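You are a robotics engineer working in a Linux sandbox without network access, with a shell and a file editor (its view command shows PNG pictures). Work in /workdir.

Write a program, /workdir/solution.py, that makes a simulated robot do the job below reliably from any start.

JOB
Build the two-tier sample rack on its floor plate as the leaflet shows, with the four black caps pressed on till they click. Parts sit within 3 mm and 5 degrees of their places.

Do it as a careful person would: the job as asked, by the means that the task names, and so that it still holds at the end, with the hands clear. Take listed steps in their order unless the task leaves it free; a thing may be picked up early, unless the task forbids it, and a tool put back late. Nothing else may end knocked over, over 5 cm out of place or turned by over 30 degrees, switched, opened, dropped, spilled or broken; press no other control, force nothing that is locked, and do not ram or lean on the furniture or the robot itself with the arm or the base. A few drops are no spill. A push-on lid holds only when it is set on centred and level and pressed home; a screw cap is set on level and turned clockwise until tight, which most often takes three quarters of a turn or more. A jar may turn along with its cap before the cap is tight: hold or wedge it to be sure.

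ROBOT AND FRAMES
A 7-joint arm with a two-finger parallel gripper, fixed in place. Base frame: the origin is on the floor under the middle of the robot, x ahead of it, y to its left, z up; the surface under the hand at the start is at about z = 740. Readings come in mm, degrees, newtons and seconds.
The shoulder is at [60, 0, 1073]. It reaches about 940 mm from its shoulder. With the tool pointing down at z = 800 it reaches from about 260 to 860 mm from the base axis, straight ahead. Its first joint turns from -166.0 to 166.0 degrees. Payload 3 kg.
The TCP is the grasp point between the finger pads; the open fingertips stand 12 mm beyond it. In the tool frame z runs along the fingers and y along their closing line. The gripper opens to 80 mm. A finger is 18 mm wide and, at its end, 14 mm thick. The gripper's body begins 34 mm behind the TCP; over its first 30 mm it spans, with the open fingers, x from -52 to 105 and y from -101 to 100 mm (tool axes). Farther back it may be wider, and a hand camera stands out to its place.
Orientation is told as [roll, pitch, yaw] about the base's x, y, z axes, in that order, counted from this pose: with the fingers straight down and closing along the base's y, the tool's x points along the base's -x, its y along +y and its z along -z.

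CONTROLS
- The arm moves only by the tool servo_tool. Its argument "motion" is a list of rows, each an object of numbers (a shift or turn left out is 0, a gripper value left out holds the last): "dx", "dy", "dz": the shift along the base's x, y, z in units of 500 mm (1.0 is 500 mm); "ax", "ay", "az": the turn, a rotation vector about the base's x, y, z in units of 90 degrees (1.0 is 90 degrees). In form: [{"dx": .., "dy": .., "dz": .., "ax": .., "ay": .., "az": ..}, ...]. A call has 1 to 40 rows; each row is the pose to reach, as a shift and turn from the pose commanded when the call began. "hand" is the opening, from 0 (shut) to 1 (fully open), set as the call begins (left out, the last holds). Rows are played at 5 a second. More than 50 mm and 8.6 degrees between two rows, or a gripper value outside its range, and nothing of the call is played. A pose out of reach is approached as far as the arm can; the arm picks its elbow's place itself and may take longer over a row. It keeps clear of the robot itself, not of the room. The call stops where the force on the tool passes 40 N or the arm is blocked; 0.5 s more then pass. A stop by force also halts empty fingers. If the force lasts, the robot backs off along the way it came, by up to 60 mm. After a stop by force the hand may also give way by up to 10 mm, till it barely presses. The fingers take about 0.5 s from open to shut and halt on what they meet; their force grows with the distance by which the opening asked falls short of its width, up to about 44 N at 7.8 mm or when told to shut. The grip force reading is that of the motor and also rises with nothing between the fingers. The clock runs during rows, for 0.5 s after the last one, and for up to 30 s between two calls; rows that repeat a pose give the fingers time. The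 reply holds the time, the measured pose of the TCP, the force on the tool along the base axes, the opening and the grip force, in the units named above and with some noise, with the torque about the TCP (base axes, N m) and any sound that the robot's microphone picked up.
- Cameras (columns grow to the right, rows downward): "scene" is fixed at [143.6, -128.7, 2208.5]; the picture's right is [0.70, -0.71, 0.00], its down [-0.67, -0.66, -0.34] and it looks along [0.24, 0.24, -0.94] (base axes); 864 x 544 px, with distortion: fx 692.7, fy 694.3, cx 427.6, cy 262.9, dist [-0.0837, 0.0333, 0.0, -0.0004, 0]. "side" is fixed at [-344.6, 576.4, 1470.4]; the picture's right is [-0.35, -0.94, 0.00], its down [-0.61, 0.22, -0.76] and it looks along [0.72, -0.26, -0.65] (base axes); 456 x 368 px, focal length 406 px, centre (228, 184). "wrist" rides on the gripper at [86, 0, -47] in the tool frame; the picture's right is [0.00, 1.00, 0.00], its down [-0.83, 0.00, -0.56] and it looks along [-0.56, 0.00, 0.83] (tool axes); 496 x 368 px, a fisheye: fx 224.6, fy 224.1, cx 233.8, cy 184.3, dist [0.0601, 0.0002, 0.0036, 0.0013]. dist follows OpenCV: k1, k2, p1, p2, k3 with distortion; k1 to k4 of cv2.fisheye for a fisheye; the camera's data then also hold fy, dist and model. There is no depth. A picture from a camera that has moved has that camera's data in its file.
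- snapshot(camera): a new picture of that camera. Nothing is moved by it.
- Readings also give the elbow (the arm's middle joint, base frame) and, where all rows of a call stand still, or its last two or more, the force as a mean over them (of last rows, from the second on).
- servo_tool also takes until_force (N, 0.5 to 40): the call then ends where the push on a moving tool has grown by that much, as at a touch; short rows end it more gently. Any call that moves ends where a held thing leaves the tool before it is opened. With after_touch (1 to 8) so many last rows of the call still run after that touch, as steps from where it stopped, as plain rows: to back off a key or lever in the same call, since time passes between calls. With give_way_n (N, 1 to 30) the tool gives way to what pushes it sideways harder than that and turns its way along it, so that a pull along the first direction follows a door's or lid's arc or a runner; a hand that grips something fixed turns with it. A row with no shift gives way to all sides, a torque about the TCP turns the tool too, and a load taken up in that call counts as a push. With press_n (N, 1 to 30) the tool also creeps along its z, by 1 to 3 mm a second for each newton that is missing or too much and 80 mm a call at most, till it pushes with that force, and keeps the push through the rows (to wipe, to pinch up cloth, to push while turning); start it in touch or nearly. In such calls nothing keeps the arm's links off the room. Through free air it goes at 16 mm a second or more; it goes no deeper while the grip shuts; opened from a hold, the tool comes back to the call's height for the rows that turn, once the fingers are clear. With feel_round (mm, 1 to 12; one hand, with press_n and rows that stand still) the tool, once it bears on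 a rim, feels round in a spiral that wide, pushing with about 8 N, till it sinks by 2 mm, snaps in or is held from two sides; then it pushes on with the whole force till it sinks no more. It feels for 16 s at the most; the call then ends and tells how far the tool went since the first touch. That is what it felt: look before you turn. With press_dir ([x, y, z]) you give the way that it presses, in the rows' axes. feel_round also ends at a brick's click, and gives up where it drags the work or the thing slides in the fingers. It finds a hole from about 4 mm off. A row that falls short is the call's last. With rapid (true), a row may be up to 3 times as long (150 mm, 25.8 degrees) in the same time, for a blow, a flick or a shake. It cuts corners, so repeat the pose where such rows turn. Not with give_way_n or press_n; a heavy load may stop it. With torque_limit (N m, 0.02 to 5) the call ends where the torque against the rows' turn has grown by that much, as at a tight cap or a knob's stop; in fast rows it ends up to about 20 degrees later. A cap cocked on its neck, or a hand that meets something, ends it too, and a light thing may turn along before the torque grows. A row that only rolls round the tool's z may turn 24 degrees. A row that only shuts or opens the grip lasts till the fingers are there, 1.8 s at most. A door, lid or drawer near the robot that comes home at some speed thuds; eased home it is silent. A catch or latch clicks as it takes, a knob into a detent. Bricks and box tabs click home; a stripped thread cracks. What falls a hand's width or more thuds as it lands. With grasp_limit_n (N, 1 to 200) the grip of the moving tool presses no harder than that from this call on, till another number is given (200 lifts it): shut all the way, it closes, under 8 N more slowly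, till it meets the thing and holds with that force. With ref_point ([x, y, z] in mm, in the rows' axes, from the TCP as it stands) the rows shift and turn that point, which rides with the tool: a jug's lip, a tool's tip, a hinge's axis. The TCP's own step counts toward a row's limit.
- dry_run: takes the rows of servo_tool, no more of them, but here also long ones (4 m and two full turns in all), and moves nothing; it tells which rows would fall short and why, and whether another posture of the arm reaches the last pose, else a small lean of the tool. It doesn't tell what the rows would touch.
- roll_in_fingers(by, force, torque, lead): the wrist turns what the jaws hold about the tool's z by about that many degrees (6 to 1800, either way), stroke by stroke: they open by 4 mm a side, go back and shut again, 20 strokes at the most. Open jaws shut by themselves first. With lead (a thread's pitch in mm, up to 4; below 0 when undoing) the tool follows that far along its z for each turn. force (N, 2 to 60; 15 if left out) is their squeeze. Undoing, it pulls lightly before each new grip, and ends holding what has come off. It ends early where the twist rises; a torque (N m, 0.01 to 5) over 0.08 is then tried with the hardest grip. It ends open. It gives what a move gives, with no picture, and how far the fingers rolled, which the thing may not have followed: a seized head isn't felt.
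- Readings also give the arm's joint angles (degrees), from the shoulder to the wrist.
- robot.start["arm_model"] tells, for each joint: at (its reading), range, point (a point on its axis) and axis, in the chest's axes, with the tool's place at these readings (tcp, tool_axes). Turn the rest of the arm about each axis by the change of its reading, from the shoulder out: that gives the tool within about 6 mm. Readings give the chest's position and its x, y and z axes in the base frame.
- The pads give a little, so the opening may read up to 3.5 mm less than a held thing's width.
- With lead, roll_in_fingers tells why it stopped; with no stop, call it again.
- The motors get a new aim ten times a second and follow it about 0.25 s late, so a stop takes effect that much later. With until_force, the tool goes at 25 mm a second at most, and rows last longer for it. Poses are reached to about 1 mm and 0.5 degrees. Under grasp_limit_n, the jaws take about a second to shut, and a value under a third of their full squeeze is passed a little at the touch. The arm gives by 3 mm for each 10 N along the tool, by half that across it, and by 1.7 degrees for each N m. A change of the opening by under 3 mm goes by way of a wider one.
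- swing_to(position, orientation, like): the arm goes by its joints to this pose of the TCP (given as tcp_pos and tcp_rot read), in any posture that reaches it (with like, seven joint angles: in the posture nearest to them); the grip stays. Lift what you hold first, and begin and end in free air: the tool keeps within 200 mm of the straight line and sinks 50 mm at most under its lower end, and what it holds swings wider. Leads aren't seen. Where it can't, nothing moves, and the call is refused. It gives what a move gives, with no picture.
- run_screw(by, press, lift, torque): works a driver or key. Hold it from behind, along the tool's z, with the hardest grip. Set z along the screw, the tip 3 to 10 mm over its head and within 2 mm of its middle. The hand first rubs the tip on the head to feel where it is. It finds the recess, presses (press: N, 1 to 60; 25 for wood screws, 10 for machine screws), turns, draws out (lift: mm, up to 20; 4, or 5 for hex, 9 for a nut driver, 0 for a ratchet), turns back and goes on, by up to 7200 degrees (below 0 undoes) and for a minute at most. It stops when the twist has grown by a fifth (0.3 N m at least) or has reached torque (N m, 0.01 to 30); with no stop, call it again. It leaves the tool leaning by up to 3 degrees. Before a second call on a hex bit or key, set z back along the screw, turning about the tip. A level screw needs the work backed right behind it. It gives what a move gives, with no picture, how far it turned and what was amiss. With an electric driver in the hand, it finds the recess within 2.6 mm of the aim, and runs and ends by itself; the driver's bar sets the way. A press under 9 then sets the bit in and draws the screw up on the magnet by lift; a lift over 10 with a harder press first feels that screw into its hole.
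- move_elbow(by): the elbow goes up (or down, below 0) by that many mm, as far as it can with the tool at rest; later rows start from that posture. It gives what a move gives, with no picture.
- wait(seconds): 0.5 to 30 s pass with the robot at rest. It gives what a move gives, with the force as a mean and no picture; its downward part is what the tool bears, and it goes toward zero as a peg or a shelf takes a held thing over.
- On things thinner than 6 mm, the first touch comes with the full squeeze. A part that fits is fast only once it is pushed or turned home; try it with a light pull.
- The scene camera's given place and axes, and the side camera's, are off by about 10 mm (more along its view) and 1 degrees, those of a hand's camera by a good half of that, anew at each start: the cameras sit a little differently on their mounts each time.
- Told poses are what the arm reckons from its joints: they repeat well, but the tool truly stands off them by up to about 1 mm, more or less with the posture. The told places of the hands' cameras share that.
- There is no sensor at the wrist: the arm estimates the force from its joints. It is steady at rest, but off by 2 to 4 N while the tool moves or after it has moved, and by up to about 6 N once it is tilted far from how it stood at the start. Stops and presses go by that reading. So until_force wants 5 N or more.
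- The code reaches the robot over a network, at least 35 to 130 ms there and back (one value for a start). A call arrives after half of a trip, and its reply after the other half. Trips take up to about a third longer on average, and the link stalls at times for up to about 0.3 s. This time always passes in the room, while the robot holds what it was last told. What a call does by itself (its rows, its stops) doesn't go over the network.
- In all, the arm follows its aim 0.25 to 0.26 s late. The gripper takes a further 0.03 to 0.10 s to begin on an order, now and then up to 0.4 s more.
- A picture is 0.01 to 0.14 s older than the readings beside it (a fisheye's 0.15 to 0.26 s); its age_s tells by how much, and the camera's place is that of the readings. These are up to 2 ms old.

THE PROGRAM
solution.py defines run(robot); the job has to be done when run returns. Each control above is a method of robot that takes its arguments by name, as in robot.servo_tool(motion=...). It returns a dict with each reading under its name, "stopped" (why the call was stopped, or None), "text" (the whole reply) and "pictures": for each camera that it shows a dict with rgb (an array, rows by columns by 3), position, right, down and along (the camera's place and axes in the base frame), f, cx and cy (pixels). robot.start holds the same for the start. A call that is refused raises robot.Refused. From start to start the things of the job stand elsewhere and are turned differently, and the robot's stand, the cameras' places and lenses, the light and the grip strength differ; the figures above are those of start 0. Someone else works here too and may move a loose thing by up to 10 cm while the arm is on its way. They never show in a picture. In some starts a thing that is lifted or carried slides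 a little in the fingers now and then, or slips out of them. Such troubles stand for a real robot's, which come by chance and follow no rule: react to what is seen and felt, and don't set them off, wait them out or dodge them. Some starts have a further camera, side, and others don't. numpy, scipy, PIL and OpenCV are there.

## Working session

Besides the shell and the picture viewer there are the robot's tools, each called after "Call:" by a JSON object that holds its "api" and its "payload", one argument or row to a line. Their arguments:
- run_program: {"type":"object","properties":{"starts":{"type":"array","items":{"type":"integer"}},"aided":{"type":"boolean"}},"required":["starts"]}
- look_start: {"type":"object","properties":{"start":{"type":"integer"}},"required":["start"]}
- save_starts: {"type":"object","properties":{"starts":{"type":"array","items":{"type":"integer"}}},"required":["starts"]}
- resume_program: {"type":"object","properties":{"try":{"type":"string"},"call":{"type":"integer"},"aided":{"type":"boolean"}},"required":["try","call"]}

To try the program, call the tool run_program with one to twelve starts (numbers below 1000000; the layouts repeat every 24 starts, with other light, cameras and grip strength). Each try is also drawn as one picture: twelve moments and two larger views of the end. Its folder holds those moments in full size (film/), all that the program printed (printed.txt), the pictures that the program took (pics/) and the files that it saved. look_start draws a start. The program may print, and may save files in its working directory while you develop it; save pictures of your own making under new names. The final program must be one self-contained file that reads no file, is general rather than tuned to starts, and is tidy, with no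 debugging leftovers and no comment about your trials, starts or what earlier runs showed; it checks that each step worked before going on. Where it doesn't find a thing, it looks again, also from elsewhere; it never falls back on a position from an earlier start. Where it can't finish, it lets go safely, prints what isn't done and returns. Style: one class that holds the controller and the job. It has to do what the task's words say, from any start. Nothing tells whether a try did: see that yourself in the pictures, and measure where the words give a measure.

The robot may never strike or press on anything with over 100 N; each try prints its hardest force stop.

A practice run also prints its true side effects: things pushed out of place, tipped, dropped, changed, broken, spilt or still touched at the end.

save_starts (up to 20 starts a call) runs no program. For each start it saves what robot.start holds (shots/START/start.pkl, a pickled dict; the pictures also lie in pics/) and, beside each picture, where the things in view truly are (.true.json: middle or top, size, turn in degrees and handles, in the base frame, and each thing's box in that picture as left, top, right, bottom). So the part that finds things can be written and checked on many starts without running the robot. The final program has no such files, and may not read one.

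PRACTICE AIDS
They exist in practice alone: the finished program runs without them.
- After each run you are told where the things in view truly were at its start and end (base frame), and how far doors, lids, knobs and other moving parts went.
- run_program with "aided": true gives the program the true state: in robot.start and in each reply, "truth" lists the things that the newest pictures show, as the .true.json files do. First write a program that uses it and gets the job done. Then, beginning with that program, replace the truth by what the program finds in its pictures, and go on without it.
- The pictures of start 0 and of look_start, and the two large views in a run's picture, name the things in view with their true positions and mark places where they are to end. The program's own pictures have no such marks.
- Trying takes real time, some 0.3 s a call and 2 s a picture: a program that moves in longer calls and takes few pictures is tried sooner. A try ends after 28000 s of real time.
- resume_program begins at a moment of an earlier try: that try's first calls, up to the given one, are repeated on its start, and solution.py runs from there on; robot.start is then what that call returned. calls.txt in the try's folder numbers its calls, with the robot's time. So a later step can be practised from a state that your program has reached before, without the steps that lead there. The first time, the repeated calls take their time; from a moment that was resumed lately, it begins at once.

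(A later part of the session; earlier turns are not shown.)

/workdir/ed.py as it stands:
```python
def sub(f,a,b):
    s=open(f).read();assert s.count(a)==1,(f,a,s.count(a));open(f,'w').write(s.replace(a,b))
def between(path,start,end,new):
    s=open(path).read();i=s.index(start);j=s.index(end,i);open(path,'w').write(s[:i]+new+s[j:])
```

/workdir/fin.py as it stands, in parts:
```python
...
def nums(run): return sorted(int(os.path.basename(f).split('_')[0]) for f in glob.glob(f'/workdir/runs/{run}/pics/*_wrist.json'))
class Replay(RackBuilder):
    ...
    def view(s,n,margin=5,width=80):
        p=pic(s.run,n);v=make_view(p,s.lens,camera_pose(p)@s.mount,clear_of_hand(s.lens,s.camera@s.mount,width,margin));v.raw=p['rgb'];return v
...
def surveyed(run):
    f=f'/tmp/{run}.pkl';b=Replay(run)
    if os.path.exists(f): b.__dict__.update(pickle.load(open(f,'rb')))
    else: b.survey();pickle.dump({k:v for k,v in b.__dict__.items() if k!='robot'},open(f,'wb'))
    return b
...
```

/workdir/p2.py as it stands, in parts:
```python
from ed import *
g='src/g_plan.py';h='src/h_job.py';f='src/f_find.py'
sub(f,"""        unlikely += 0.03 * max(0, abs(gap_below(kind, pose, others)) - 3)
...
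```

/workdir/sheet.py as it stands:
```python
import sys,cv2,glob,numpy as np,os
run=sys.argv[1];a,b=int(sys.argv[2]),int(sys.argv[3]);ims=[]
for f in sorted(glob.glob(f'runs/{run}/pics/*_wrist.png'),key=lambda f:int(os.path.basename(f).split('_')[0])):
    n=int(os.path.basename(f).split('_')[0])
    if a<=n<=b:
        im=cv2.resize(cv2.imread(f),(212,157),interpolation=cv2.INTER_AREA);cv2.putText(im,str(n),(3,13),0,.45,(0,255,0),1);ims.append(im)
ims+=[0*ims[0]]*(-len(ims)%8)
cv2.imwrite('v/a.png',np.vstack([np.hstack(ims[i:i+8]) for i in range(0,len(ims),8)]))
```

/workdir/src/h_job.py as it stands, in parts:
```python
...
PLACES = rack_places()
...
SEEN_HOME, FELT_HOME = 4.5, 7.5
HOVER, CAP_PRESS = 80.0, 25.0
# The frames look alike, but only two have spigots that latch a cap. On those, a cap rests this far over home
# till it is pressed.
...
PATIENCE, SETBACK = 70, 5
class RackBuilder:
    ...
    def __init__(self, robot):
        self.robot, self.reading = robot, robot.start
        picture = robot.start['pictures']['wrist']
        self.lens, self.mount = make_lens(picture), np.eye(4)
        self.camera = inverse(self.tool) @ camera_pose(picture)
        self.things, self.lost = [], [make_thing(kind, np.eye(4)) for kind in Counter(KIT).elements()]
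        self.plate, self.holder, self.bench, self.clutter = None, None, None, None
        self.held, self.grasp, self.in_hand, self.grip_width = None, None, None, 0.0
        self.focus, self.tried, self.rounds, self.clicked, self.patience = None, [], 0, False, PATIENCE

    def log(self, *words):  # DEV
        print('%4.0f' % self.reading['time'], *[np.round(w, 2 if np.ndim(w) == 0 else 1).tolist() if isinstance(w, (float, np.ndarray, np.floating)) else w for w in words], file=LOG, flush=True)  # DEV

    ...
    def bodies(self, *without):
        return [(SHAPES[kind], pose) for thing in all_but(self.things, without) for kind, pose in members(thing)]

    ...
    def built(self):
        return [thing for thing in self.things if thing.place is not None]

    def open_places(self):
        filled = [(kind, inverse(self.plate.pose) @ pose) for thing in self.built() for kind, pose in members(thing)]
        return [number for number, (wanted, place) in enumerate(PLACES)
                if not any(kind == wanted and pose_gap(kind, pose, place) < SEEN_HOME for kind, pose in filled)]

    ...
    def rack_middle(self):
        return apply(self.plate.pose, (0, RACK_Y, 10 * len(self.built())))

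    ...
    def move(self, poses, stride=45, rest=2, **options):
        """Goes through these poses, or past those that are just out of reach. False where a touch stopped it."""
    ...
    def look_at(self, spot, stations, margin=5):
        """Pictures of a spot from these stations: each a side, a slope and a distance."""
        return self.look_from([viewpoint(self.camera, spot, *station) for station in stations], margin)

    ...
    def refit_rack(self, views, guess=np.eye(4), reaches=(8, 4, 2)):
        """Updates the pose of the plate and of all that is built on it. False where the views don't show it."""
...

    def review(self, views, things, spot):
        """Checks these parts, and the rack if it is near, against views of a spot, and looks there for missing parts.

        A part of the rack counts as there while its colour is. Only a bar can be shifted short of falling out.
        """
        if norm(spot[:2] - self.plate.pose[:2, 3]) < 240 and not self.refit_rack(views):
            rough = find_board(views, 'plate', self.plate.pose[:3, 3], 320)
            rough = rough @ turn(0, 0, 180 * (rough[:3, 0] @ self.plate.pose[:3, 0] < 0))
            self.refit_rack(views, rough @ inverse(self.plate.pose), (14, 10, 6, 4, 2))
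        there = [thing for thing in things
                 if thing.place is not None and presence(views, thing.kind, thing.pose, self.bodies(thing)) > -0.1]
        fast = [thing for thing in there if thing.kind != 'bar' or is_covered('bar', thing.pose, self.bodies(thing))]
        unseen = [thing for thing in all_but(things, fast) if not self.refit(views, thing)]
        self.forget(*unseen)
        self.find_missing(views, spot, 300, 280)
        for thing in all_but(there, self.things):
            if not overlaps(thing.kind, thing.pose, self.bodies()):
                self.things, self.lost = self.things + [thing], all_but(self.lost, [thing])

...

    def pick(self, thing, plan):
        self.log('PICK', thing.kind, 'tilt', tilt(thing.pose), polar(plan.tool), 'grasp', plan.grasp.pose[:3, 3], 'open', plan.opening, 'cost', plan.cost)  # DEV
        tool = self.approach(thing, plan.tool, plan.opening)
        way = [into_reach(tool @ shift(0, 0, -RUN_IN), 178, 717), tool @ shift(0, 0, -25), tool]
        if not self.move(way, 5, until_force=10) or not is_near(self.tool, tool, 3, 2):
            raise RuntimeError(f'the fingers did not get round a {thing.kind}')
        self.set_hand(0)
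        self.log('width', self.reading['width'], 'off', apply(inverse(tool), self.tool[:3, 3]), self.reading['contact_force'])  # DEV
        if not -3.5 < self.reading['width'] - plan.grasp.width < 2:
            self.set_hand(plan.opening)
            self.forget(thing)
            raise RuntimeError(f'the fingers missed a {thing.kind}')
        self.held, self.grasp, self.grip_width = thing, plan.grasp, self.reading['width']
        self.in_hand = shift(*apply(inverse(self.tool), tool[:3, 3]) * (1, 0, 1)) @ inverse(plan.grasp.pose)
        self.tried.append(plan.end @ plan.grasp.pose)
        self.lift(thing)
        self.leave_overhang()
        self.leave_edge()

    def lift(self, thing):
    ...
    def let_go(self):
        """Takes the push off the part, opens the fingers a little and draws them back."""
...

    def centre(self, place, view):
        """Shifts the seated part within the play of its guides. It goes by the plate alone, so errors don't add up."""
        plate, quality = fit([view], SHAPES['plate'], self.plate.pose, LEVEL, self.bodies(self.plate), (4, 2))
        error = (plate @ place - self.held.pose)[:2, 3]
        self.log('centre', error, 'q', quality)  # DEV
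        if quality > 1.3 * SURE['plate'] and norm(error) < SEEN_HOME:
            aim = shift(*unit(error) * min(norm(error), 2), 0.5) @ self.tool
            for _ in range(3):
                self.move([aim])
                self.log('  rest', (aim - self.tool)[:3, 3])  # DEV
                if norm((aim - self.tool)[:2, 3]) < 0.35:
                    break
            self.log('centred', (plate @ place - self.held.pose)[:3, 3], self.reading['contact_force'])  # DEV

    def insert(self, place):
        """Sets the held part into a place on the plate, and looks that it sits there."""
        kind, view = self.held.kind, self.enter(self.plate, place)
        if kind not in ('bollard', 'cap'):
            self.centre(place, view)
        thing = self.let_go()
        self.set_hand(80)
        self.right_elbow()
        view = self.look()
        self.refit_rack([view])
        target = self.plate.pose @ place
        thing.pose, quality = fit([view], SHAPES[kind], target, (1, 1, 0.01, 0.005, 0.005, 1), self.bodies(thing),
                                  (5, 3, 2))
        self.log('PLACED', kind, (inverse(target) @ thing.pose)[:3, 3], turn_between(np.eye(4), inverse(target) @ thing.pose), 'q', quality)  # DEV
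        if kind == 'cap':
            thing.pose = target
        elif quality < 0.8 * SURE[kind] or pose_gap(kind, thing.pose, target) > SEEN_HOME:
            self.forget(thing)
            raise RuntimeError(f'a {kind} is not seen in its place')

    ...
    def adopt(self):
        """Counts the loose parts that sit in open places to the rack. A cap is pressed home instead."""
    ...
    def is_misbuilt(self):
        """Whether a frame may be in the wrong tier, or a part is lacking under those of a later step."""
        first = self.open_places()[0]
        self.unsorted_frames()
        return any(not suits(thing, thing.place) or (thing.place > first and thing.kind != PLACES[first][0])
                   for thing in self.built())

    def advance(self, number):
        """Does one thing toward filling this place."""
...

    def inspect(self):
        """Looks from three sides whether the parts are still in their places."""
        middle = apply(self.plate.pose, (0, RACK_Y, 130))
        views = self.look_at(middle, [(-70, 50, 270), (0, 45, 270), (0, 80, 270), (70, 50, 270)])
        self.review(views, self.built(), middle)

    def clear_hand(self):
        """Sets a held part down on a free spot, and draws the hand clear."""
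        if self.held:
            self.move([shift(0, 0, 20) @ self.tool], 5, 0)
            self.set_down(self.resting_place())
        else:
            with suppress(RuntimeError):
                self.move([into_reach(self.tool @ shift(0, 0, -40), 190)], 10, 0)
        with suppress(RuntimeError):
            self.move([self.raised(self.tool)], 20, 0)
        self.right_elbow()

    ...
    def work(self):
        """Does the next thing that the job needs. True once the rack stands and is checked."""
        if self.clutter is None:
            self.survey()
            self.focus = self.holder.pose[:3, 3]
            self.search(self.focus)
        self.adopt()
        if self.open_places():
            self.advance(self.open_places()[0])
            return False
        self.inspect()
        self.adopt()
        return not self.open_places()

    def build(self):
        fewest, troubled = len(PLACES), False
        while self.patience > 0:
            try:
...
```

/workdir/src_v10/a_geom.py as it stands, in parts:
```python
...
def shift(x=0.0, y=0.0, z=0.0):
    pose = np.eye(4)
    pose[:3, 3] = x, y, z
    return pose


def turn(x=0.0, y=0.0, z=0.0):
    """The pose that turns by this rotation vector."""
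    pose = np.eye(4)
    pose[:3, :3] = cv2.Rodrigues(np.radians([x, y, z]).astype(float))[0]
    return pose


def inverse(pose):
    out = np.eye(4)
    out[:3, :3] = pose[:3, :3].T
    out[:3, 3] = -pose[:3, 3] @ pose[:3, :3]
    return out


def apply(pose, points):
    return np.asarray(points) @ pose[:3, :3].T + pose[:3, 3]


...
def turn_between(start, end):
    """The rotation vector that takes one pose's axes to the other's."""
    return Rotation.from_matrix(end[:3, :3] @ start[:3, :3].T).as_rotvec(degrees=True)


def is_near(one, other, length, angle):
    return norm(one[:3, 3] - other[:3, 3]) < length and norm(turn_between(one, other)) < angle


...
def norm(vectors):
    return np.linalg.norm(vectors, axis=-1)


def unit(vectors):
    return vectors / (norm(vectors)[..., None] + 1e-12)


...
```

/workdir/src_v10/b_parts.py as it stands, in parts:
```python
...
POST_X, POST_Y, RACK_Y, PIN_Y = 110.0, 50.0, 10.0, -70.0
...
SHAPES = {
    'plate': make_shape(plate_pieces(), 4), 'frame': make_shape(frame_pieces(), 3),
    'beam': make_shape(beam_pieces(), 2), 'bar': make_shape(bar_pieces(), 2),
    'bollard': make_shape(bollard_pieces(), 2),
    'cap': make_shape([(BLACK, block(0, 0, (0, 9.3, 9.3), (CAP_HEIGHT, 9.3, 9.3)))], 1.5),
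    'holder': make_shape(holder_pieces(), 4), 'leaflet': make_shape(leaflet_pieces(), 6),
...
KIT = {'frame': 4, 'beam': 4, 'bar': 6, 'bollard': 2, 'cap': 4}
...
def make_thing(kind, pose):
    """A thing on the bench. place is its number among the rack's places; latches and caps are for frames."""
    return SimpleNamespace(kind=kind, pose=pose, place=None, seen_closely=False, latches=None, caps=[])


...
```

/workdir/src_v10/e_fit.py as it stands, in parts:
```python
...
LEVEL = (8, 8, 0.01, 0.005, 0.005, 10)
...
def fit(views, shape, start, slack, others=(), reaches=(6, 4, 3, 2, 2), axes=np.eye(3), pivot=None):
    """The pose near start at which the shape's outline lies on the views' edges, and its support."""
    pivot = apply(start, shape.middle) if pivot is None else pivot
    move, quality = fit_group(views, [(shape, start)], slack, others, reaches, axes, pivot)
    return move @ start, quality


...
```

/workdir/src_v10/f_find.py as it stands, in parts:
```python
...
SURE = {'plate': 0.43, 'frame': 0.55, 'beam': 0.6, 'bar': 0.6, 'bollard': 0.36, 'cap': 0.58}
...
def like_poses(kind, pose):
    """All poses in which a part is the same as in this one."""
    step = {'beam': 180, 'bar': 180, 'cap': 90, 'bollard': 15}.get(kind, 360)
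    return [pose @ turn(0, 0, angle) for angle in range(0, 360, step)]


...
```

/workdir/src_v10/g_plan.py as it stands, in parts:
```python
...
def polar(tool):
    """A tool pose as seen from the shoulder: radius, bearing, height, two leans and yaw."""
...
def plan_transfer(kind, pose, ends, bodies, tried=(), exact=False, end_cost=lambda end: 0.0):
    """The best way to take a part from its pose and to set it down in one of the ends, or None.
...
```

```bash
cd /workdir; grep -h -A14 'PICK bar' runs/037_start1008/log.txt | tail -48 | cut -c1-150; python3 sheet.py 043_start1036 440 620
```

```text
 592 centred [-0.8, -0.1, -1.2] [1.8, -1.5, -0.1]
 593   crept [0.0, 0.0, 0.0]
#61  597 rack by [-0.6, 0.3, 0.0] 0.61 q 0.73
 597 PLACED bar [1.3, 0.8, 0.0] [0.0, -0.0, -0.6] q 0.97
 597 PICK frame tilt 0.0 [394.3, 76.4, 829.0, 0.0, -0.0, 70.0] grasp [0.0, 0.0, 89.0] open 30 cost 0.14
--
 798 PICK bar tilt 0.0 [639.2, -7.6, 754.5, 0.0, -0.0, 69.7] grasp [-0.0, -0.0, 14.5] open 44 cost 0.22
 804 swung 80.07 to 0.71 [-7.4, 34.2, -0.2, 106.7, -0.4, 39.4, -69.1] in 2.4
#86  804 refit bar None [693.5, -85.0, 740.0] by 0.36 q 0.98
 810 width 25.8 off [0.1, -0.3, 0.3] [1.7, -0.1, -0.1]
#87  815 in hand by [-0.0, -0.2, -1.7] [0.0, 0.0, -0.1] q 0.76
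 815 rack by [0.2, -0.3, 0.0] 0.01 q 0.76
 822 seat [-0.4, 0.1, 1.9] [-0.1, 1.5, 2.7]
 822 centre [-0.4, -0.6] q 0.82
 823   rest [0.3, -0.1, 0.4]
 823 centred [0.3, -0.1, -2.0] [0.5, 1.1, 1.5]
 825   crept [0.1, 0.0, -0.1]
#88  828 rack by [-0.2, -0.0, 0.0] -0.11 q 0.76
 828 PLACED bar [-0.3, -0.9, -0.0] [0.0, 0.0, 0.1] q 0.96
 828 PICK bar tilt 0.0 [698.5, -14.0, 754.5, 0.0, -0.0, 72.7] grasp [0.0, 0.0, 14.5] open 44 cost 0.27
#89  833 refit bar None [737.6, -167.8, 740.0] by 1.07 q 0.98
 838 width 25.8 off [0.1, 0.5, -0.0] [0.2, -1.7, 0.0]
#90  844 in hand by [0.0, -0.0, 0.7] [-0.0, -0.0, -0.1] q 0.66
 844 rack by [0.4, 0.0, 0.0] 0.1 q 0.79
 851 seat [0.2, -0.3, -0.7] [1.8, -2.1, 2.1]
 851 centre [-0.6, -0.5] q 0.86
 852   rest [0.7, -0.0, -0.2]
 854   rest [-0.5, -0.4, -0.1]
 855   rest [0.0, 0.2, 0.4]
 855 centred [0.0, 0.2, 0.6] [2.4, -0.7, -0.7]
 856   crept [0.0, 0.0, 0.0]
#91  860 rack by [0.0, 0.0, 0.0] 0.03 q 0.75
 860 PLACED bar [-0.2, 0.7, 0.0] [0.0, -0.0, 0.3] q 0.98
 860 PICK bar tilt 0.0 [790.3, -0.0, 754.5, -0.0, -0.0, 94.5] grasp [-0.0, -0.0, 14.5] open 44 cost 0.5
#92  864 refit bar None [850.5, 0.6, 740.0] by 1.26 q 0.98
 870 width 25.8 off [-0.7, -0.5, -0.3] [3.0, 0.0, 0.6]
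#93  875 in hand by [0.0, -0.1, -0.4] [-0.0, -0.0, -0.1] q 0.87
 875 rack by [-0.5, -0.0, 0.0] 0.02 q 0.71
 882 seat [0.0, 0.8, 0.2] [1.4, -0.2, -0.4]
 882 centre [-0.6, -1.0] q 0.9
 884   rest [0.2, 0.7, 0.5]
 885   rest [0.5, -0.4, -0.3]
 886   rest [0.1, 0.6, 0.1]
 886 centred [0.1, 0.7, -0.6] [1.9, 0.4, -0.6]
 887   crept [-0.1, 0.0, 0.0]
#94  891 rack by [-0.2, 0.1, 0.0] 0.0 q 0.71
 891 PLACED bar [1.1, -1.0, 0.0] [0.0, 0.0, 0.1] q 0.96
 891 PICK cap tilt 0.0 [683.8, 55.4, 761.0, -0.0, -0.0, -5.8] grasp [0.0, 0.0, 21.0] open 37 cost 0.3
```

View /workdir/v/a.png

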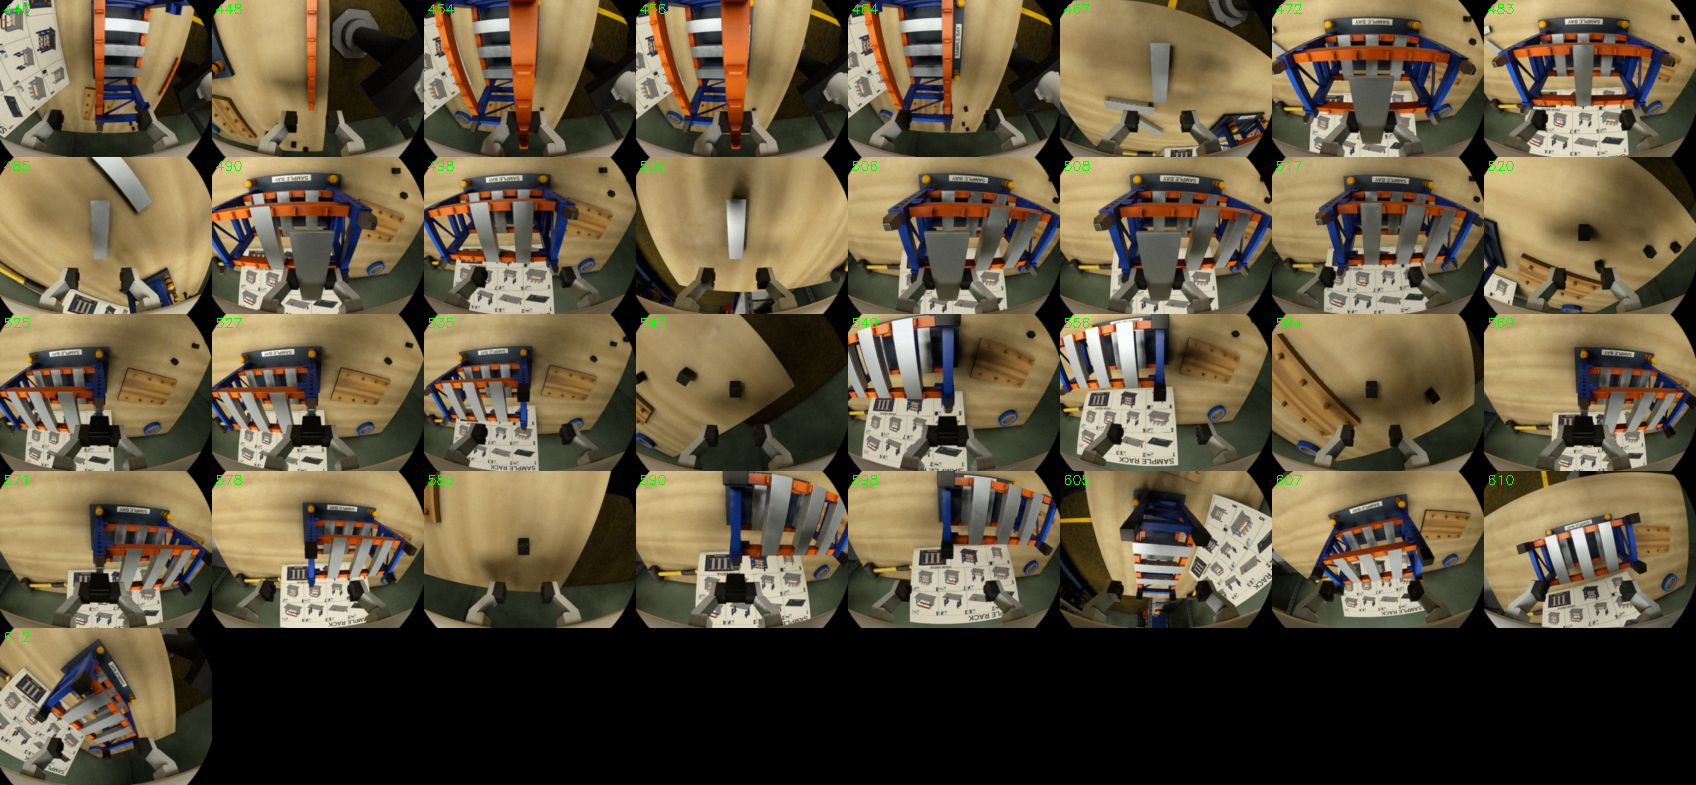

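```bash
cd /workdir; cat > t60.py <<'E'
from fin import *
dev.LOG=open('/dev/null','w')
CAM=np.array([[-0.0008, -0.827, -0.5622, 86.05], [1.0, 0, -0.0014, -0.2], [0.001, -0.5622, 0.827, -47.55], [0.0, 0.0, 0.0, 1.0]])
def truth(name):
  for f in glob.glob('e[34]*.txt'):
    for line in open(f):
      head,*parts=line.strip().split(';');nm,*pl=head.split()
      if nm!=name: continue
      x,y,a=map(float,pl);P=shift(x,y,740)@turn(0,0,a);M=np.array([apply(P@p,SHAPES[k].middle) for k,p in PLACES]);E={}
      for part in parts:
        *c,yaw=map(float,part.split());n=norm(M-c).argmin();E[n]=((c-M[n])@P[:3,:3])[:2]
      return E
def full(b):
    b.things=[t for t in b.things if t.kind not in KIT]
    for i,(k,p) in enumerate(PLACES): t=make_thing(k,b.plate.pose@p);t.place=i;b.things.append(t)
if __name__=='__main__':
  for d in sys.argv[1:]:
    run=d.split('/')[-1];b=surveyed(run);b.camera=CAM;full(b);E=truth(run.split('start')[1])
    V=[b.view(n) for n in nums(run)[-4:]];b.refit_rack(V)
    plate=fit(V,SHAPES['plate'],b.plate.pose,LEVEL,b.bodies(b.plate),(4,2))[0]
    for t in b.built():
        if t.place in(13,14,15):
            p,q=fit(V,SHAPES['bar'],t.pose,LEVEL,b.bodies(t),(6,4,3,2));p2,q2=fit(V,SHAPES['bar'],t.pose,(8,8,2,.005,.005,10),b.bodies(t),(6,4,3,2))
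            e=lambda P,p:((inverse(P)@p)-PLACES[t.place][1])[:3,3]
            print(run[9:],t.place,*np.r_[E[t.place],e(b.plate.pose,p)[:2],e(plate,p)[:2],e(plate,p2),q].round(2),flush=True)
E
export OMP_NUM_THREADS=1 OPENBLAS_NUM_THREADS=1; (python3 t60.py runs/042_* > o1.txt &  python3 t60.py runs/043_* > o2.txt; wait); cat o1.txt o2.txt; python3 - <<'E'
import numpy as np
A=np.vstack([np.loadtxt('o1.txt'),np.loadtxt('o2.txt')]);print('truth',A[:,2:4].mean(0),A[:,2:4].std(0))
for k in 4,6,8: D=A[:,k:k+2]-A[:,2:4];print(D.mean(0),D.std(0))
E
```

```text
1029 13 0.12 0.2 0.29 -0.38 0.11 -0.28 0.11 -0.58 0.4 0.83
1029 14 -0.13 0.31 -0.37 -0.32 -0.54 0.11 -0.54 0.11 -0.04 0.9
1029 15 -0.81 -0.69 -0.03 0.02 -0.2 -0.22 -0.2 -0.3 0.29 0.85
1030 13 2.12 -0.81 2.2 0.61 2.53 0.03 2.5 0.08 0.29 0.84
1030 14 0.02 -0.1 -0.28 0.78 0.06 0.16 0.02 0.24 0.19 0.85
1030 15 -0.02 -0.1 0.09 1.04 0.43 0.5 0.58 0.67 0.5 0.85
1031 13 1.0 1.0 0.58 0.01 1.1 0.53 1.09 0.51 0.38 0.85
1031 14 1.0 1.0 -0.34 -0.11 0.17 0.66 0.14 0.62 0.2 0.87
1031 15 0.0 2.0 0.02 0.99 0.54 1.27 0.55 1.12 0.47 0.85
1032 13 0.37 -0.01 -0.04 -0.95 0.52 -0.78 0.57 -1.13 0.71 0.79
1032 14 0.74 0.34 0.03 -0.35 0.59 -0.11 0.73 -0.22 0.67 0.84
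1032 15 -0.0 -0.35 -0.37 -1.21 0.19 -1.1 0.29 -1.21 0.43 0.82
1033 13 0.71 0.61 -0.09 -0.3 0.17 0.42 0.1 0.29 0.61 0.82
1033 14 0.72 -0.81 0.28 -0.87 0.54 -0.14 0.44 -0.26 0.72 0.89
1033 15 -0.02 -0.1 0.06 -0.91 0.32 -0.2 0.3 -0.37 0.38 0.77
1034 13 -0.86 -0.14 -0.64 -0.44 -0.53 -0.48 -0.55 -0.58 0.26 0.87
1034 14 -0.23 -1.61 0.26 -1.22 0.37 -1.21 0.33 -1.33 0.29 0.87
1034 15 0.16 -1.36 0.23 -1.79 0.34 -1.88 0.31 -1.91 0.14 0.87
1035 13 0.23 1.04 -0.24 0.87 -0.32 1.14 -0.32 0.94 0.23 0.84
1035 14 0.16 -0.01 0.11 0.07 0.04 0.37 0.01 0.35 0.23 0.88
1035 15 0.51 -0.9 0.13 -0.3 0.05 -0.08 0.04 -0.16 0.2 0.85
1036 13 0.3 -1.52 -0.25 -1.45 -0.11 -0.77 -0.06 -0.79 0.38 0.87
1036 14 1.08 1.19 0.4 -0.1 0.54 0.75 0.48 0.75 0.22 0.86
1036 15 -0.44 -2.81 -0.34 -2.62 -0.2 -2.11 -0.18 -2.19 0.5 0.8
1037 13 0.58 -0.8 0.4 -0.04 0.41 -0.99 0.44 -0.93 0.2 0.91
1037 14 -0.02 -1.13 0.1 -0.36 0.1 -1.42 0.21 -1.29 0.4 0.87
1037 15 0.58 0.33 0.09 0.25 0.09 -0.59 0.09 -0.56 0.18 0.94
1038 13 0.06 -0.78 0.31 -0.75 0.5 -0.91 0.46 -1.11 0.61 0.8
1038 14 -0.73 -1.35 -0.39 -1.32 -0.21 -1.19 -0.35 -1.3 0.61 0.85
1038 15 0.1 0.44 0.64 -0.44 0.83 -0.9 0.92 -1.09 0.47 0.78
1039 13 0.4 -0.79 0.9 -0.13 0.83 -0.68 0.8 -0.57 0.28 0.84
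1039 14 -0.8 -1.49 -0.62 -0.41 -0.69 -0.91 -0.64 -0.84 0.38 0.81
1039 15 0.37 -0.79 0.87 -0.13 0.8 -0.74 0.8 -0.7 0.24 0.89
1040 13 -1.0 -1.0 -0.36 -0.95 -1.17 -1.26 -1.1 -1.14 0.43 0.89
1040 14 -1.0 -1.0 -0.29 -0.35 -1.1 -0.97 -1.06 -0.87 0.41 0.81
1040 15 -1.0 -1.0 0.42 -1.4 -0.39 -1.38 -0.35 -1.41 0.13 0.93
truth [ 0.11861111 -0.36083333] [0.66971865 0.95701612]
[-0.01416667 -0.05472222] [0.52896322 0.72920233]
[ 0.06777778 -0.06583333] [0.40409784 0.53172348]
[ 0.07472222 -0.11583333] [0.41507353 0.57988205]
```

```bash
cd /workdir; python3 - <<'E'
from ed import *
f='src/h_job.py'
sub(f,'''HOVER, CAP_PRESS = 80.0, 25.0
''','''# How many parts are in when a tier is complete, and how far off its place a bar is then left.
TIER_ENDS, TRUE_WITHIN = (9, len(PLACES)), 1.6
HOVER, CAP_PRESS = 80.0, 25.0
''')
sub(f,'''        self.focus, self.tried, self.rounds, self.clicked, self.patience = None, [], 0, False, PATIENCE
''','''        self.focus, self.tried, self.rounds, self.clicked, self.patience = None, [], 0, False, PATIENCE
        self.tiers_to_true = set(TIER_ENDS)
''')
sub(f,'''    def pick(self, thing, plan):
''','''    def grip(self, thing, plan):
''')
sub(f,'''@ inverse(plan.grasp.pose)
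        self.tried.append(plan.end''','''@ inverse(plan.grasp.pose)
        thing.pose = self.tool @ self.in_hand

    def pick(self, thing, plan):
        self.grip(thing, plan)
        self.tried.append(plan.end''')
between(f,'    def centre(self, place, view):','    def insert(self','''    def slide_to(self, target):
        """Shifts the seated part toward a pose, within the play of its guides."""
        error = (target - self.held.pose)[:2, 3]
        self.log('centre', error)  # DEV
        if norm(error) < SEEN_HOME:
            aim = shift(*unit(error) * min(norm(error), 2), 0.5) @ self.tool
            for _ in range(3):
                self.move([aim])
                self.log('  rest', (aim - self.tool)[:3, 3])  # DEV
                if norm((aim - self.tool)[:2, 3]) < 0.35:
                    break
            self.log('centred', (target - self.held.pose)[:3, 3], self.reading['contact_force'])  # DEV

''')
sub(f,'''        if kind not in ('bollard', 'cap'):
            self.centre(place, view)
''','''        plate = self.fit_plate([view])
        if kind not in ('bollard', 'cap') and plate is not None:
            self.slide_to(plate @ place)
''')
sub(f,'''    def review(self, views''','''    def fit_plate(self, views):
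        """The pose of the plate alone, so that the errors of the parts on it don't add up. None where it is unsure."""
        plate, quality = fit(views, SHAPES['plate'], self.plate.pose, LEVEL, self.bodies(self.plate), (4, 2))
        if len(views) > 1: self.log('plate q', quality)  # DEV
        return plate if quality > 1.3 * SURE['plate'] else None

    def review(self, views''')
between(f,'    def inspect(self):','    def clear_hand(self','''    def look_at_rack(self):
        middle = apply(self.plate.pose, (0, RACK_Y, 130))
        return self.look_at(middle, [(-70, 50, 270), (0, 45, 270), (0, 80, 270), (70, 50, 270)])

    def bars_off_centre(self):
        """Measures the topmost bars from three sides. Gives those that are off, each with its pose on the plate."""
        views, found = self.look_at_rack(), []
        self.refit_rack(views)
        plate = self.fit_plate(views)
        for bar in sorted(self.built(), key=lambda thing: thing.place)[-3:]:
            pose, quality = fit(views, SHAPES['bar'], bar.pose, LEVEL, self.bodies(bar))
            if plate is not None and quality > SURE['bar']:
                self.log('TRUE', bar.place, (inverse(plate) @ pose - PLACES[bar.place][1])[:2, 3], turn_between(plate @ PLACES[bar.place][1], pose)[2], 'q', quality)  # DEV
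                if not is_near(pose, plate @ PLACES[bar.place][1], TRUE_WITHIN, 3):
                    found.append((bar, inverse(plate) @ pose))
        return found

    def true_up(self):
        """Grips the bars that are a little off where they lie, and shifts them. False where there are none."""
        bars = self.bars_off_centre()
        for bar, on_plate in bars:
            pose, place = self.plate.pose @ on_plate, PLACES[bar.place][1]
            plan = plan_transfer('bar', pose, like_poses('bar', pose), self.bodies(bar), exact=True)
            if plan:
                bar.pose = pose
                self.grip(bar, plan)
                bar.place = None
                self.slide_to(self.plate.pose @ place)
                self.let_go()
                self.adopt()
        return bool(bars)

''')
sub(f,'''        self.adopt()
        if self.open_places():
            self.advance(self.open_places()[0])
            return False
        self.inspect()
''','''        self.adopt()
        done = len(PLACES) - len(self.open_places())
        if done in self.tiers_to_true and not self.is_misbuilt():
            self.tiers_to_true.remove(done)
            if self.true_up():
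                self.true_up()
        if self.open_places():
            self.advance(self.open_places()[0])
            return False
        self.review(self.look_at_rack(), self.built(), self.rack_middle())
''')
E
grep -n 'is_misbuilt' src/h_job.py
```

```text
837:                    elif not self.is_misbuilt():
840:    def is_misbuilt(self):
850:        if self.is_misbuilt() and (self.free([thing for thing in self.loose() if self.lies_on_plate(thing)])
927:        if done in self.tiers_to_true and not self.is_misbuilt():
```

```bash
cd /workdir; python3 - <<'E'
from ed import *
f='src/h_job.py'
sub(f,'''        done = len(PLACES) - len(self.open_places())
        if done in self.tiers_to_true and not self.is_misbuilt():
''','''        done = min(self.open_places(), default=len(PLACES))
        if done in self.tiers_to_true:
''')
sub(f,'''        for bar in sorted(self.built(), key=lambda thing: thing.place)[-3:]:
''','''        for bar in sorted((thing for thing in self.built() if thing.kind == 'bar'), key=lambda bar: -bar.place)[:3]:
''')
E
cat > t61.py <<'E'
from t60 import *
dev.LOG=sys.stdout
for run in '043_start1036','042_start1030':
    b=surveyed(run);b.camera=CAM;full(b);V=[b.view(n) for n in nums(run)[-4:]]
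    b.look_at_rack=lambda:V
    def grip(bar,plan):
        print('grip',polar(plan.tool),plan.grasp.pose[:3,3],plan.opening,plan.cost);b.held=bar
    def go(): b.held=None
    b.grip=grip;b.let_go=go;b.move=lambda *a,**k:True;at(b,nums(run)[-1]);b.reading['contact_force']=0
    t0=time.time();print(b.true_up(),b.open_places(),time.time()-t0)
E
python3 t61.py; ./build.sh dev 'TRUE_WITHIN = 0.9'
```

```text
 612 rack by [0.5, 0.2, 0.0] -0.1 q 0.65
 612 plate q 0.68
 612 TRUE 15 [-0.2, -2.1] -0.15 q 0.8
 612 TRUE 14 [0.5, 0.8] -0.78 q 0.86
 612 TRUE 13 [-0.1, -0.8] -0.4 q 0.87
grip [647.85  26.6  938.02  -0.     0.    19.72] [-0.  -0.  14.5] 36 0.30362122901162986
 612 centre [1.6, 1.4]
 612   rest [1.5, 1.3, 0.5]
 612   rest [1.5, 1.3, 0.5]
 612   rest [1.5, 1.3, 0.5]
 612 centred [1.6, 1.4, -0.0] 0
True [] 5.067626714706421
 616 rack by [0.1, 0.7, 0.0] 0.08 q 0.66
 616 plate q 0.88
 616 TRUE 15 [0.4, 0.5] -0.42 q 0.85
 616 TRUE 14 [0.1, 0.2] 0.14 q 0.85
 616 TRUE 13 [2.5, 0.0] 0.17 q 0.84
grip [624.82  43.54 935.01  -0.     0.     1.32] [ 0.   0.  11.5] 36 0.3132723648418168
 616 centre [1.8, -1.8]
 616   rest [1.4, -1.4, 0.5]
 616   rest [1.4, -1.4, 0.5]
 616   rest [1.4, -1.4, 0.5]
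 616 centred [1.8, -1.8, -0.0] 0
True [] 2.025322914123535
2233 solution.py
```

Call:
{"api": "run_program", "payload": {
  "starts": [1041,1042,1043,1044,1045,1046]
}}

```text
start 1041: the program ran to its end; ended at 1019 s after 554 calls; force stops 1, the hardest at 40 N; side effects: none; picture: runs/044_start1041/film.png
truly, at the start (base frame, mm): rack floor plate middle [504.0, 399.0, 756.0], turned -51.0 degrees; end frame middle [391.0, 719.0, 808.0], turned 166.0 degrees; end frame middle [361.0, 799.0, 808.0], turned -54.0 degrees; rack beam middle [279.0, 419.0, 751.0], turned -35.0 degrees; rack beam middle [508.0, 177.0, 751.0], turned -39.0 degrees; deck bar middle [771.0, 319.0, 748.0], turned -116.0 degrees; deck bar middle [874.0, 191.0, 748.0], turned -71.0 degrees; deck bar middle [696.0, 265.0, 748.0], turned 10.0 degrees; end frame middle [155.0, 756.0, 800.0], turned -89.0 degrees; end frame middle [26.0, 649.0, 800.0], turned -164.0 degrees; rack beam middle [275.0, 342.0, 751.0], turned -49.0 degrees; rack beam middle [550.0, 45.0, 751.0], turned -35.0 degrees; deck bar middle [620.0, 177.0, 748.0], turned -125.0 degrees; deck bar middle [812.0, -2.0, 748.0], turned -141.0 degrees; deck bar middle [736.0, 121.0, 748.0], turned -76.0 degrees; guard bollard middle [381.0, 321.0, 763.0], turned -164.0 degrees
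truly, at the end (base frame, mm): rack floor plate middle [504.0, 399.0, 756.0], turned -51.0 degrees; end frame middle [576.0, 326.0, 811.0], turned 129.0 degrees; end frame middle [447.0, 487.0, 811.0], turned -51.0 degrees; rack beam middle [551.0, 438.0, 830.0], turned -51.0 degrees; rack beam middle [472.0, 375.0, 830.0], turned 129.0 degrees; deck bar middle [547.0, 361.0, 831.0], turned -51.0 degrees; deck bar middle [547.0, 361.0, 931.0], turned -51.0 degrees; deck bar middle [511.0, 406.0, 831.0], turned -51.0 degrees; end frame middle [448.0, 487.0, 911.0], turned -51.0 degrees; end frame middle [576.0, 326.0, 911.0], turned 129.0 degrees; rack beam middle [551.0, 438.0, 930.0], turned -52.0 degrees; rack beam middle [473.0, 375.0, 930.0], turned -52.0 degrees; deck bar middle [476.0, 451.0, 831.0], turned -51.0 degrees; deck bar middle [511.0, 406.0, 931.0], turned -51.0 degrees; deck bar middle [475.0, 451.0, 931.0], turned -52.0 degrees; guard bollard middle [381.0, 442.0, 774.0], turned -161.0 degrees
Setback: a cap is not where it was.
The rack is built.

start 1042: the program ran to its end; ended at 1366 s after 679 calls; force stops 0; side effects: none; picture: runs/044_start1042/film.png
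truly, at the start (base frame, mm): rack floor plate middle [493.0, -195.0, 756.0], turned -92.0 degrees; end frame middle [442.0, 83.0, 808.0], turned -93.0 degrees; end frame middle [625.0, 113.0, 800.0], turned 18.0 degrees; rack beam middle [332.0, -52.0, 751.0], turned -84.0 degrees; rack beam middle [380.0, -278.0, 751.0], turned -91.0 degrees; deck bar middle [641.0, -264.0, 748.0], turned -13.0 degrees; deck bar middle [603.0, -594.0, 748.0], turned -52.0 degrees; deck bar middle [429.0, -517.0, 748.0], turned -95.0 degrees; end frame middle [447.0, 317.0, 800.0], turned 106.0 degrees; end frame middle [479.0, 197.0, 815.0], turned -113.0 degrees; rack beam middle [276.0, 20.0, 751.0], turned -96.0 degrees; rack beam middle [264.0, -282.0, 751.0], turned -83.0 degrees; deck bar middle [398.0, -442.0, 748.0], turned -91.0 degrees; deck bar middle [455.0, -651.0, 748.0], turned 165.0 degrees; deck bar middle [467.0, -395.0, 748.0], turned 95.0 degrees; guard bollard middle [255.0, 239.0, 763.0], turned 9.0 degrees
truly, at the end (base frame, mm): rack floor plate middle [493.0, -195.0, 756.0], turned -92.0 degrees; end frame middle [499.0, -298.0, 811.0], turned 88.0 degrees; end frame middle [506.0, -92.0, 811.0], turned -92.0 degrees; rack beam middle [552.0, -197.0, 830.0], turned -92.0 degrees; rack beam middle [453.0, -194.0, 930.0], turned -92.0 degrees; deck bar middle [502.0, -195.0, 931.0], turned -92.0 degrees; deck bar middle [500.0, -253.0, 931.0], turned -92.0 degrees; deck bar middle [500.0, -253.0, 831.0], turned -92.0 degrees; end frame middle [499.0, -299.0, 911.0], turned 88.0 degrees; end frame middle [506.0, -92.0, 911.0], turned -92.0 degrees; rack beam middle [552.0, -197.0, 930.0], turned -92.0 degrees; rack beam middle [452.0, -194.0, 830.0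], turned -92.0 degrees; deck bar middle [503.0, -195.0, 831.0], turned -91.0 degrees; deck bar middle [505.0, -138.0, 931.0], turned -92.0 degrees; deck bar middle [505.0, -137.0, 831.0], turned 89.0 degrees; guard bollard middle [427.0, -83.0, 774.0], turned -55.0 degrees
Setback: a frame slipped out of the fingers.
Setback: a pose was out of reach.
The rack is built.

start 1043: the program ran to its end; ended at 1212 s after 615 calls; force stops 0; side effects: none; picture: runs/044_start1043/film.png
truly, at the start (base frame, mm): rack floor plate middle [481.0, 406.0, 756.0], turned 124.0 degrees; end frame middle [294.0, 508.0, 760.0], turned 90.0 degrees; end frame middle [80.0, 728.0, 800.0], turned -173.0 degrees; rack beam middle [297.0, 369.0, 751.0], turned -47.0 degrees; rack beam middle [459.0, 223.0, 751.0], turned -42.0 degrees; deck bar middle [500.0, 61.0, 748.0], turned 36.0 degrees; deck bar middle [725.0, 244.0, 748.0], turned -131.0 degrees; deck bar middle [700.0, 408.0, 748.0], turned 43.0 degrees; end frame middle [227.0, 702.0, 815.0], turned 103.0 degrees; end frame middle [132.0, 437.0, 800.0], turned 62.0 degrees; rack beam middle [298.0, 295.0, 751.0], turned -44.0 degrees; rack beam middle [632.0, 30.0, 751.0], turned -36.0 degrees; deck bar middle [861.0, 153.0, 748.0], turned 24.0 degrees; deck bar middle [722.0, 112.0, 748.0], turned -54.0 degrees; deck bar middle [763.0, 52.0, 748.0], turned 115.0 degrees; guard bollard middle [223.0, 315.0, 763.0], turned 30.0 degrees
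truly, at the end (base frame, mm): rack floor plate middle [481.0, 406.0, 756.0], turned 124.0 degrees; end frame middle [531.0, 315.0, 811.0], turned 124.0 degrees; end frame middle [414.0, 486.0, 811.0], turned -56.0 degrees; rack beam middle [514.0, 428.0, 830.0], turned -56.0 degrees; rack beam middle [431.0, 372.0, 930.0], turned -56.0 degrees; deck bar middle [505.0, 353.0, 831.0], turned 124.0 degrees; deck bar middle [473.0, 401.0, 831.0], turned -55.0 degrees; deck bar middle [440.0, 448.0, 931.0], turned -56.0 degrees; end frame middle [531.0, 316.0, 911.0], turned 124.0 degrees; end frame middle [414.0, 486.0, 911.0], turned -56.0 degrees; rack beam middle [431.0, 372.0, 830.0], turned -56.0 degrees; rack beam middle [513.0, 429.0, 930.0], turned -55.0 degrees; deck bar middle [505.0, 353.0, 931.0], turned 124.0 degrees; deck bar middle [472.0, 401.0, 931.0], turned -56.0 degrees; deck bar middle [440.0, 449.0, 831.0], turned 124.0 degrees; guard bollard middle [601.0, 355.0, 774.0], turned 16.0 degrees
The rack is built.

start 1044: the program ran to its end; ended at 1115 s after 592 calls; force stops 0; side effects: none; picture: runs/044_start1044/film.png
truly, at the start (base frame, mm): rack floor plate middle [570.0, -212.0, 756.0], turned 89.0 degrees; end frame middle [610.0, 15.0, 808.0], turned 86.0 degrees; end frame middle [680.0, 166.0, 800.0], turned 11.0 degrees; rack beam middle [411.0, -108.0, 751.0], turned -102.0 degrees; rack beam middle [435.0, -345.0, 751.0], turned -102.0 degrees; deck bar middle [611.0, -397.0, 748.0], turned -85.0 degrees; deck bar middle [665.0, -598.0, 748.0], turned -10.0 degrees; deck bar middle [551.0, -596.0, 748.0], turned -123.0 degrees; end frame middle [550.0, 111.0, 815.0], turned -104.0 degrees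; end frame middle [554.0, 191.0, 815.0], turned 78.0 degrees; rack beam middle [332.0, -23.0, 751.0], turned -77.0 degrees; rack beam middle [310.0, -247.0, 751.0], turned -86.0 degrees; deck bar middle [545.0, -476.0, 748.0], turned -68.0 degrees; deck bar middle [403.0, -481.0, 748.0], turned -96.0 degrees; deck bar middle [464.0, -757.0, 748.0], turned 17.0 degrees; guard bollard middle [436.0, 178.0, 763.0], turned 159.0 degrees
truly, at the end (base frame, mm): rack floor plate middle [570.0, -212.0, 756.0], turned 89.0 degrees; end frame middle [557.0, -315.0, 811.0], turned 89.0 degrees; end frame middle [561.0, -109.0, 811.0], turned -91.0 degrees; rack beam middle [610.0, -213.0, 830.0], turned -91.0 degrees; rack beam middle [509.0, -212.0, 830.0], turned -91.0 degrees; deck bar middle [559.0, -212.0, 931.0], turned -91.0 degrees; deck bar middle [558.0, -270.0, 931.0], turned -91.0 degrees; deck bar middle [561.0, -154.0, 831.0], turned -91.0 degrees; end frame middle [557.0, -315.0, 911.0], turned 89.0 degrees; end frame middle [561.0, -109.0, 911.0], turned -91.0 degrees; rack beam middle [609.0, -214.0, 930.0], turned -91.0 degrees; rack beam middle [509.0, -212.0, 930.0], turned -91.0 degrees; deck bar middle [560.0, -212.0, 831.0], turned -91.0 degrees; deck bar middle [559.0, -271.0, 831.0], turned -91.0 degrees; deck bar middle [560.0, -154.0, 931.0], turned 89.0 degrees; guard bollard middle [641.0, -104.0, 774.0], turned 132.0 degrees
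The rack is built.

start 1045: the program ran to its end; ended at 925 s after 503 calls; force stops 0; side effects: none; picture: runs/044_start1045/film.png
truly, at the start (base frame, mm): rack floor plate middle [523.0, 382.0, 756.0], turned -45.0 degrees; end frame middle [275.0, 477.0, 800.0], turned -97.0 degrees; end frame middle [493.0, 618.0, 800.0], turned 46.0 degrees; rack beam middle [240.0, 317.0, 751.0], turned 135.0 degrees; rack beam middle [473.0, 250.0, 751.0], turned 134.0 degrees; deck bar middle [707.0, 238.0, 748.0], turned 27.0 degrees; deck bar middle [809.0, 258.0, 748.0], turned -146.0 degrees; deck bar middle [857.0, -28.0, 748.0], turned 127.0 degrees; end frame middle [358.0, 610.0, 815.0], turned -150.0 degrees; end frame middle [186.0, 665.0, 800.0], turned -168.0 degrees; rack beam middle [275.0, 342.0, 751.0], turned -48.0 degrees; rack beam middle [475.0, 153.0, 751.0], turned 134.0 degrees; deck bar middle [894.0, 112.0, 748.0], turned -91.0 degrees; deck bar middle [636.0, 88.0, 748.0], turned -132.0 degrees; deck bar middle [796.0, 68.0, 748.0], turned -119.0 degrees; guard bollard middle [356.0, 378.0, 763.0], turned 114.0 degrees
truly, at the end (base frame, mm): rack floor plate middle [523.0, 382.0, 756.0], turned -45.0 degrees; end frame middle [603.0, 316.0, 811.0], turned 135.0 degrees; end frame middle [457.0, 462.0, 811.0], turned -45.0 degrees; rack beam middle [496.0, 354.0, 930.0], turned 135.0 degrees; rack beam middle [565.0, 424.0, 830.0], turned 135.0 degrees; deck bar middle [530.0, 389.0, 831.0], turned -44.0 degrees; deck bar middle [489.0, 430.0, 931.0], turned -44.0 degrees; deck bar middle [531.0, 389.0, 931.0], turned 136.0 degrees; end frame middle [457.0, 462.0, 911.0], turned -45.0 degrees; end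 frame middle [603.0, 316.0, 911.0], turned 135.0 degrees; rack beam middle [566.0, 425.0, 930.0], turned -45.0 degrees; rack beam middle [495.0, 354.0, 830.0], turned 135.0 degrees; deck bar middle [571.0, 348.0, 931.0], turned -44.0 degrees; deck bar middle [490.0, 430.0, 831.0], turned -44.0 degrees; deck bar middle [571.0, 348.0, 831.0], turned -44.0 degrees; guard bollard middle [396.0, 410.0, 774.0], turned 64.0 degrees
The rack is built.

start 1046: the program ran to its end; ended at 1161 s after 611 calls; force stops 0; side effects: none; picture: runs/044_start1046/film.png
truly, at the start (base frame, mm): rack floor plate middle [519.0, 394.0, 756.0], turned -47.0 degrees; end frame middle [423.0, 626.0, 808.0], turned -19.0 degrees; end frame middle [198.0, 726.0, 800.0], turned -67.0 degrees; rack beam middle [358.0, 345.0, 751.0], turned -24.0 degrees; rack beam middle [571.0, -18.0, 751.0], turned 133.0 degrees; deck bar middle [699.0, 145.0, 748.0], turned 152.0 degrees; deck bar middle [644.0, 464.0, 748.0], turned 37.0 degrees; deck bar middle [483.0, 214.0, 748.0], turned -107.0 degrees; end frame middle [308.0, 631.0, 815.0], turned -40.0 degrees; end frame middle [261.0, 671.0, 815.0], turned -40.0 degrees; rack beam middle [283.0, 282.0, 751.0], turned 143.0 degrees; rack beam middle [466.0, 135.0, 751.0], turned -47.0 degrees; deck bar middle [782.0, -12.0, 748.0], turned -102.0 degrees; deck bar middle [617.0, 39.0, 748.0], turned 40.0 degrees; deck bar middle [753.0, 91.0, 748.0], turned 128.0 degrees; guard bollard middle [168.0, 391.0, 763.0], turned 179.0 degrees
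truly, at the end (base frame, mm): rack floor plate middle [519.0, 394.0, 756.0], turned -47.0 degrees; end frame middle [456.0, 476.0, 811.0], turned -47.0 degrees; end frame middle [597.0, 325.0, 811.0], turned 133.0 degrees; rack beam middle [490.0, 366.0, 930.0], turned -47.0 degrees; rack beam middle [563.0, 435.0, 930.0], turned 133.0 degrees; deck bar middle [526.0, 400.0, 831.0], turned 133.0 degrees; deck bar middle [526.0, 400.0, 931.0], turned -47.0 degrees; deck bar middle [566.0, 358.0, 931.0], turned -47.0 degrees; end frame middle [456.0, 477.0, 911.0], turned -47.0 degrees; end frame middle [597.0, 324.0, 911.0], turned 133.0 degrees; rack beam middle [490.0, 367.0, 830.0], turned 133.0 degrees; rack beam middle [564.0, 435.0, 830.0], turned -47.0 degrees; deck bar middle [487.0, 443.0, 831.0], turned -47.0 degrees; deck bar middle [487.0, 444.0, 931.0], turned 133.0 degrees; deck bar middle [566.0, 358.0, 831.0], turned 133.0 degrees; guard bollard middle [393.0, 427.0, 774.0], turned 161.0 degrees
The rack is built.
```

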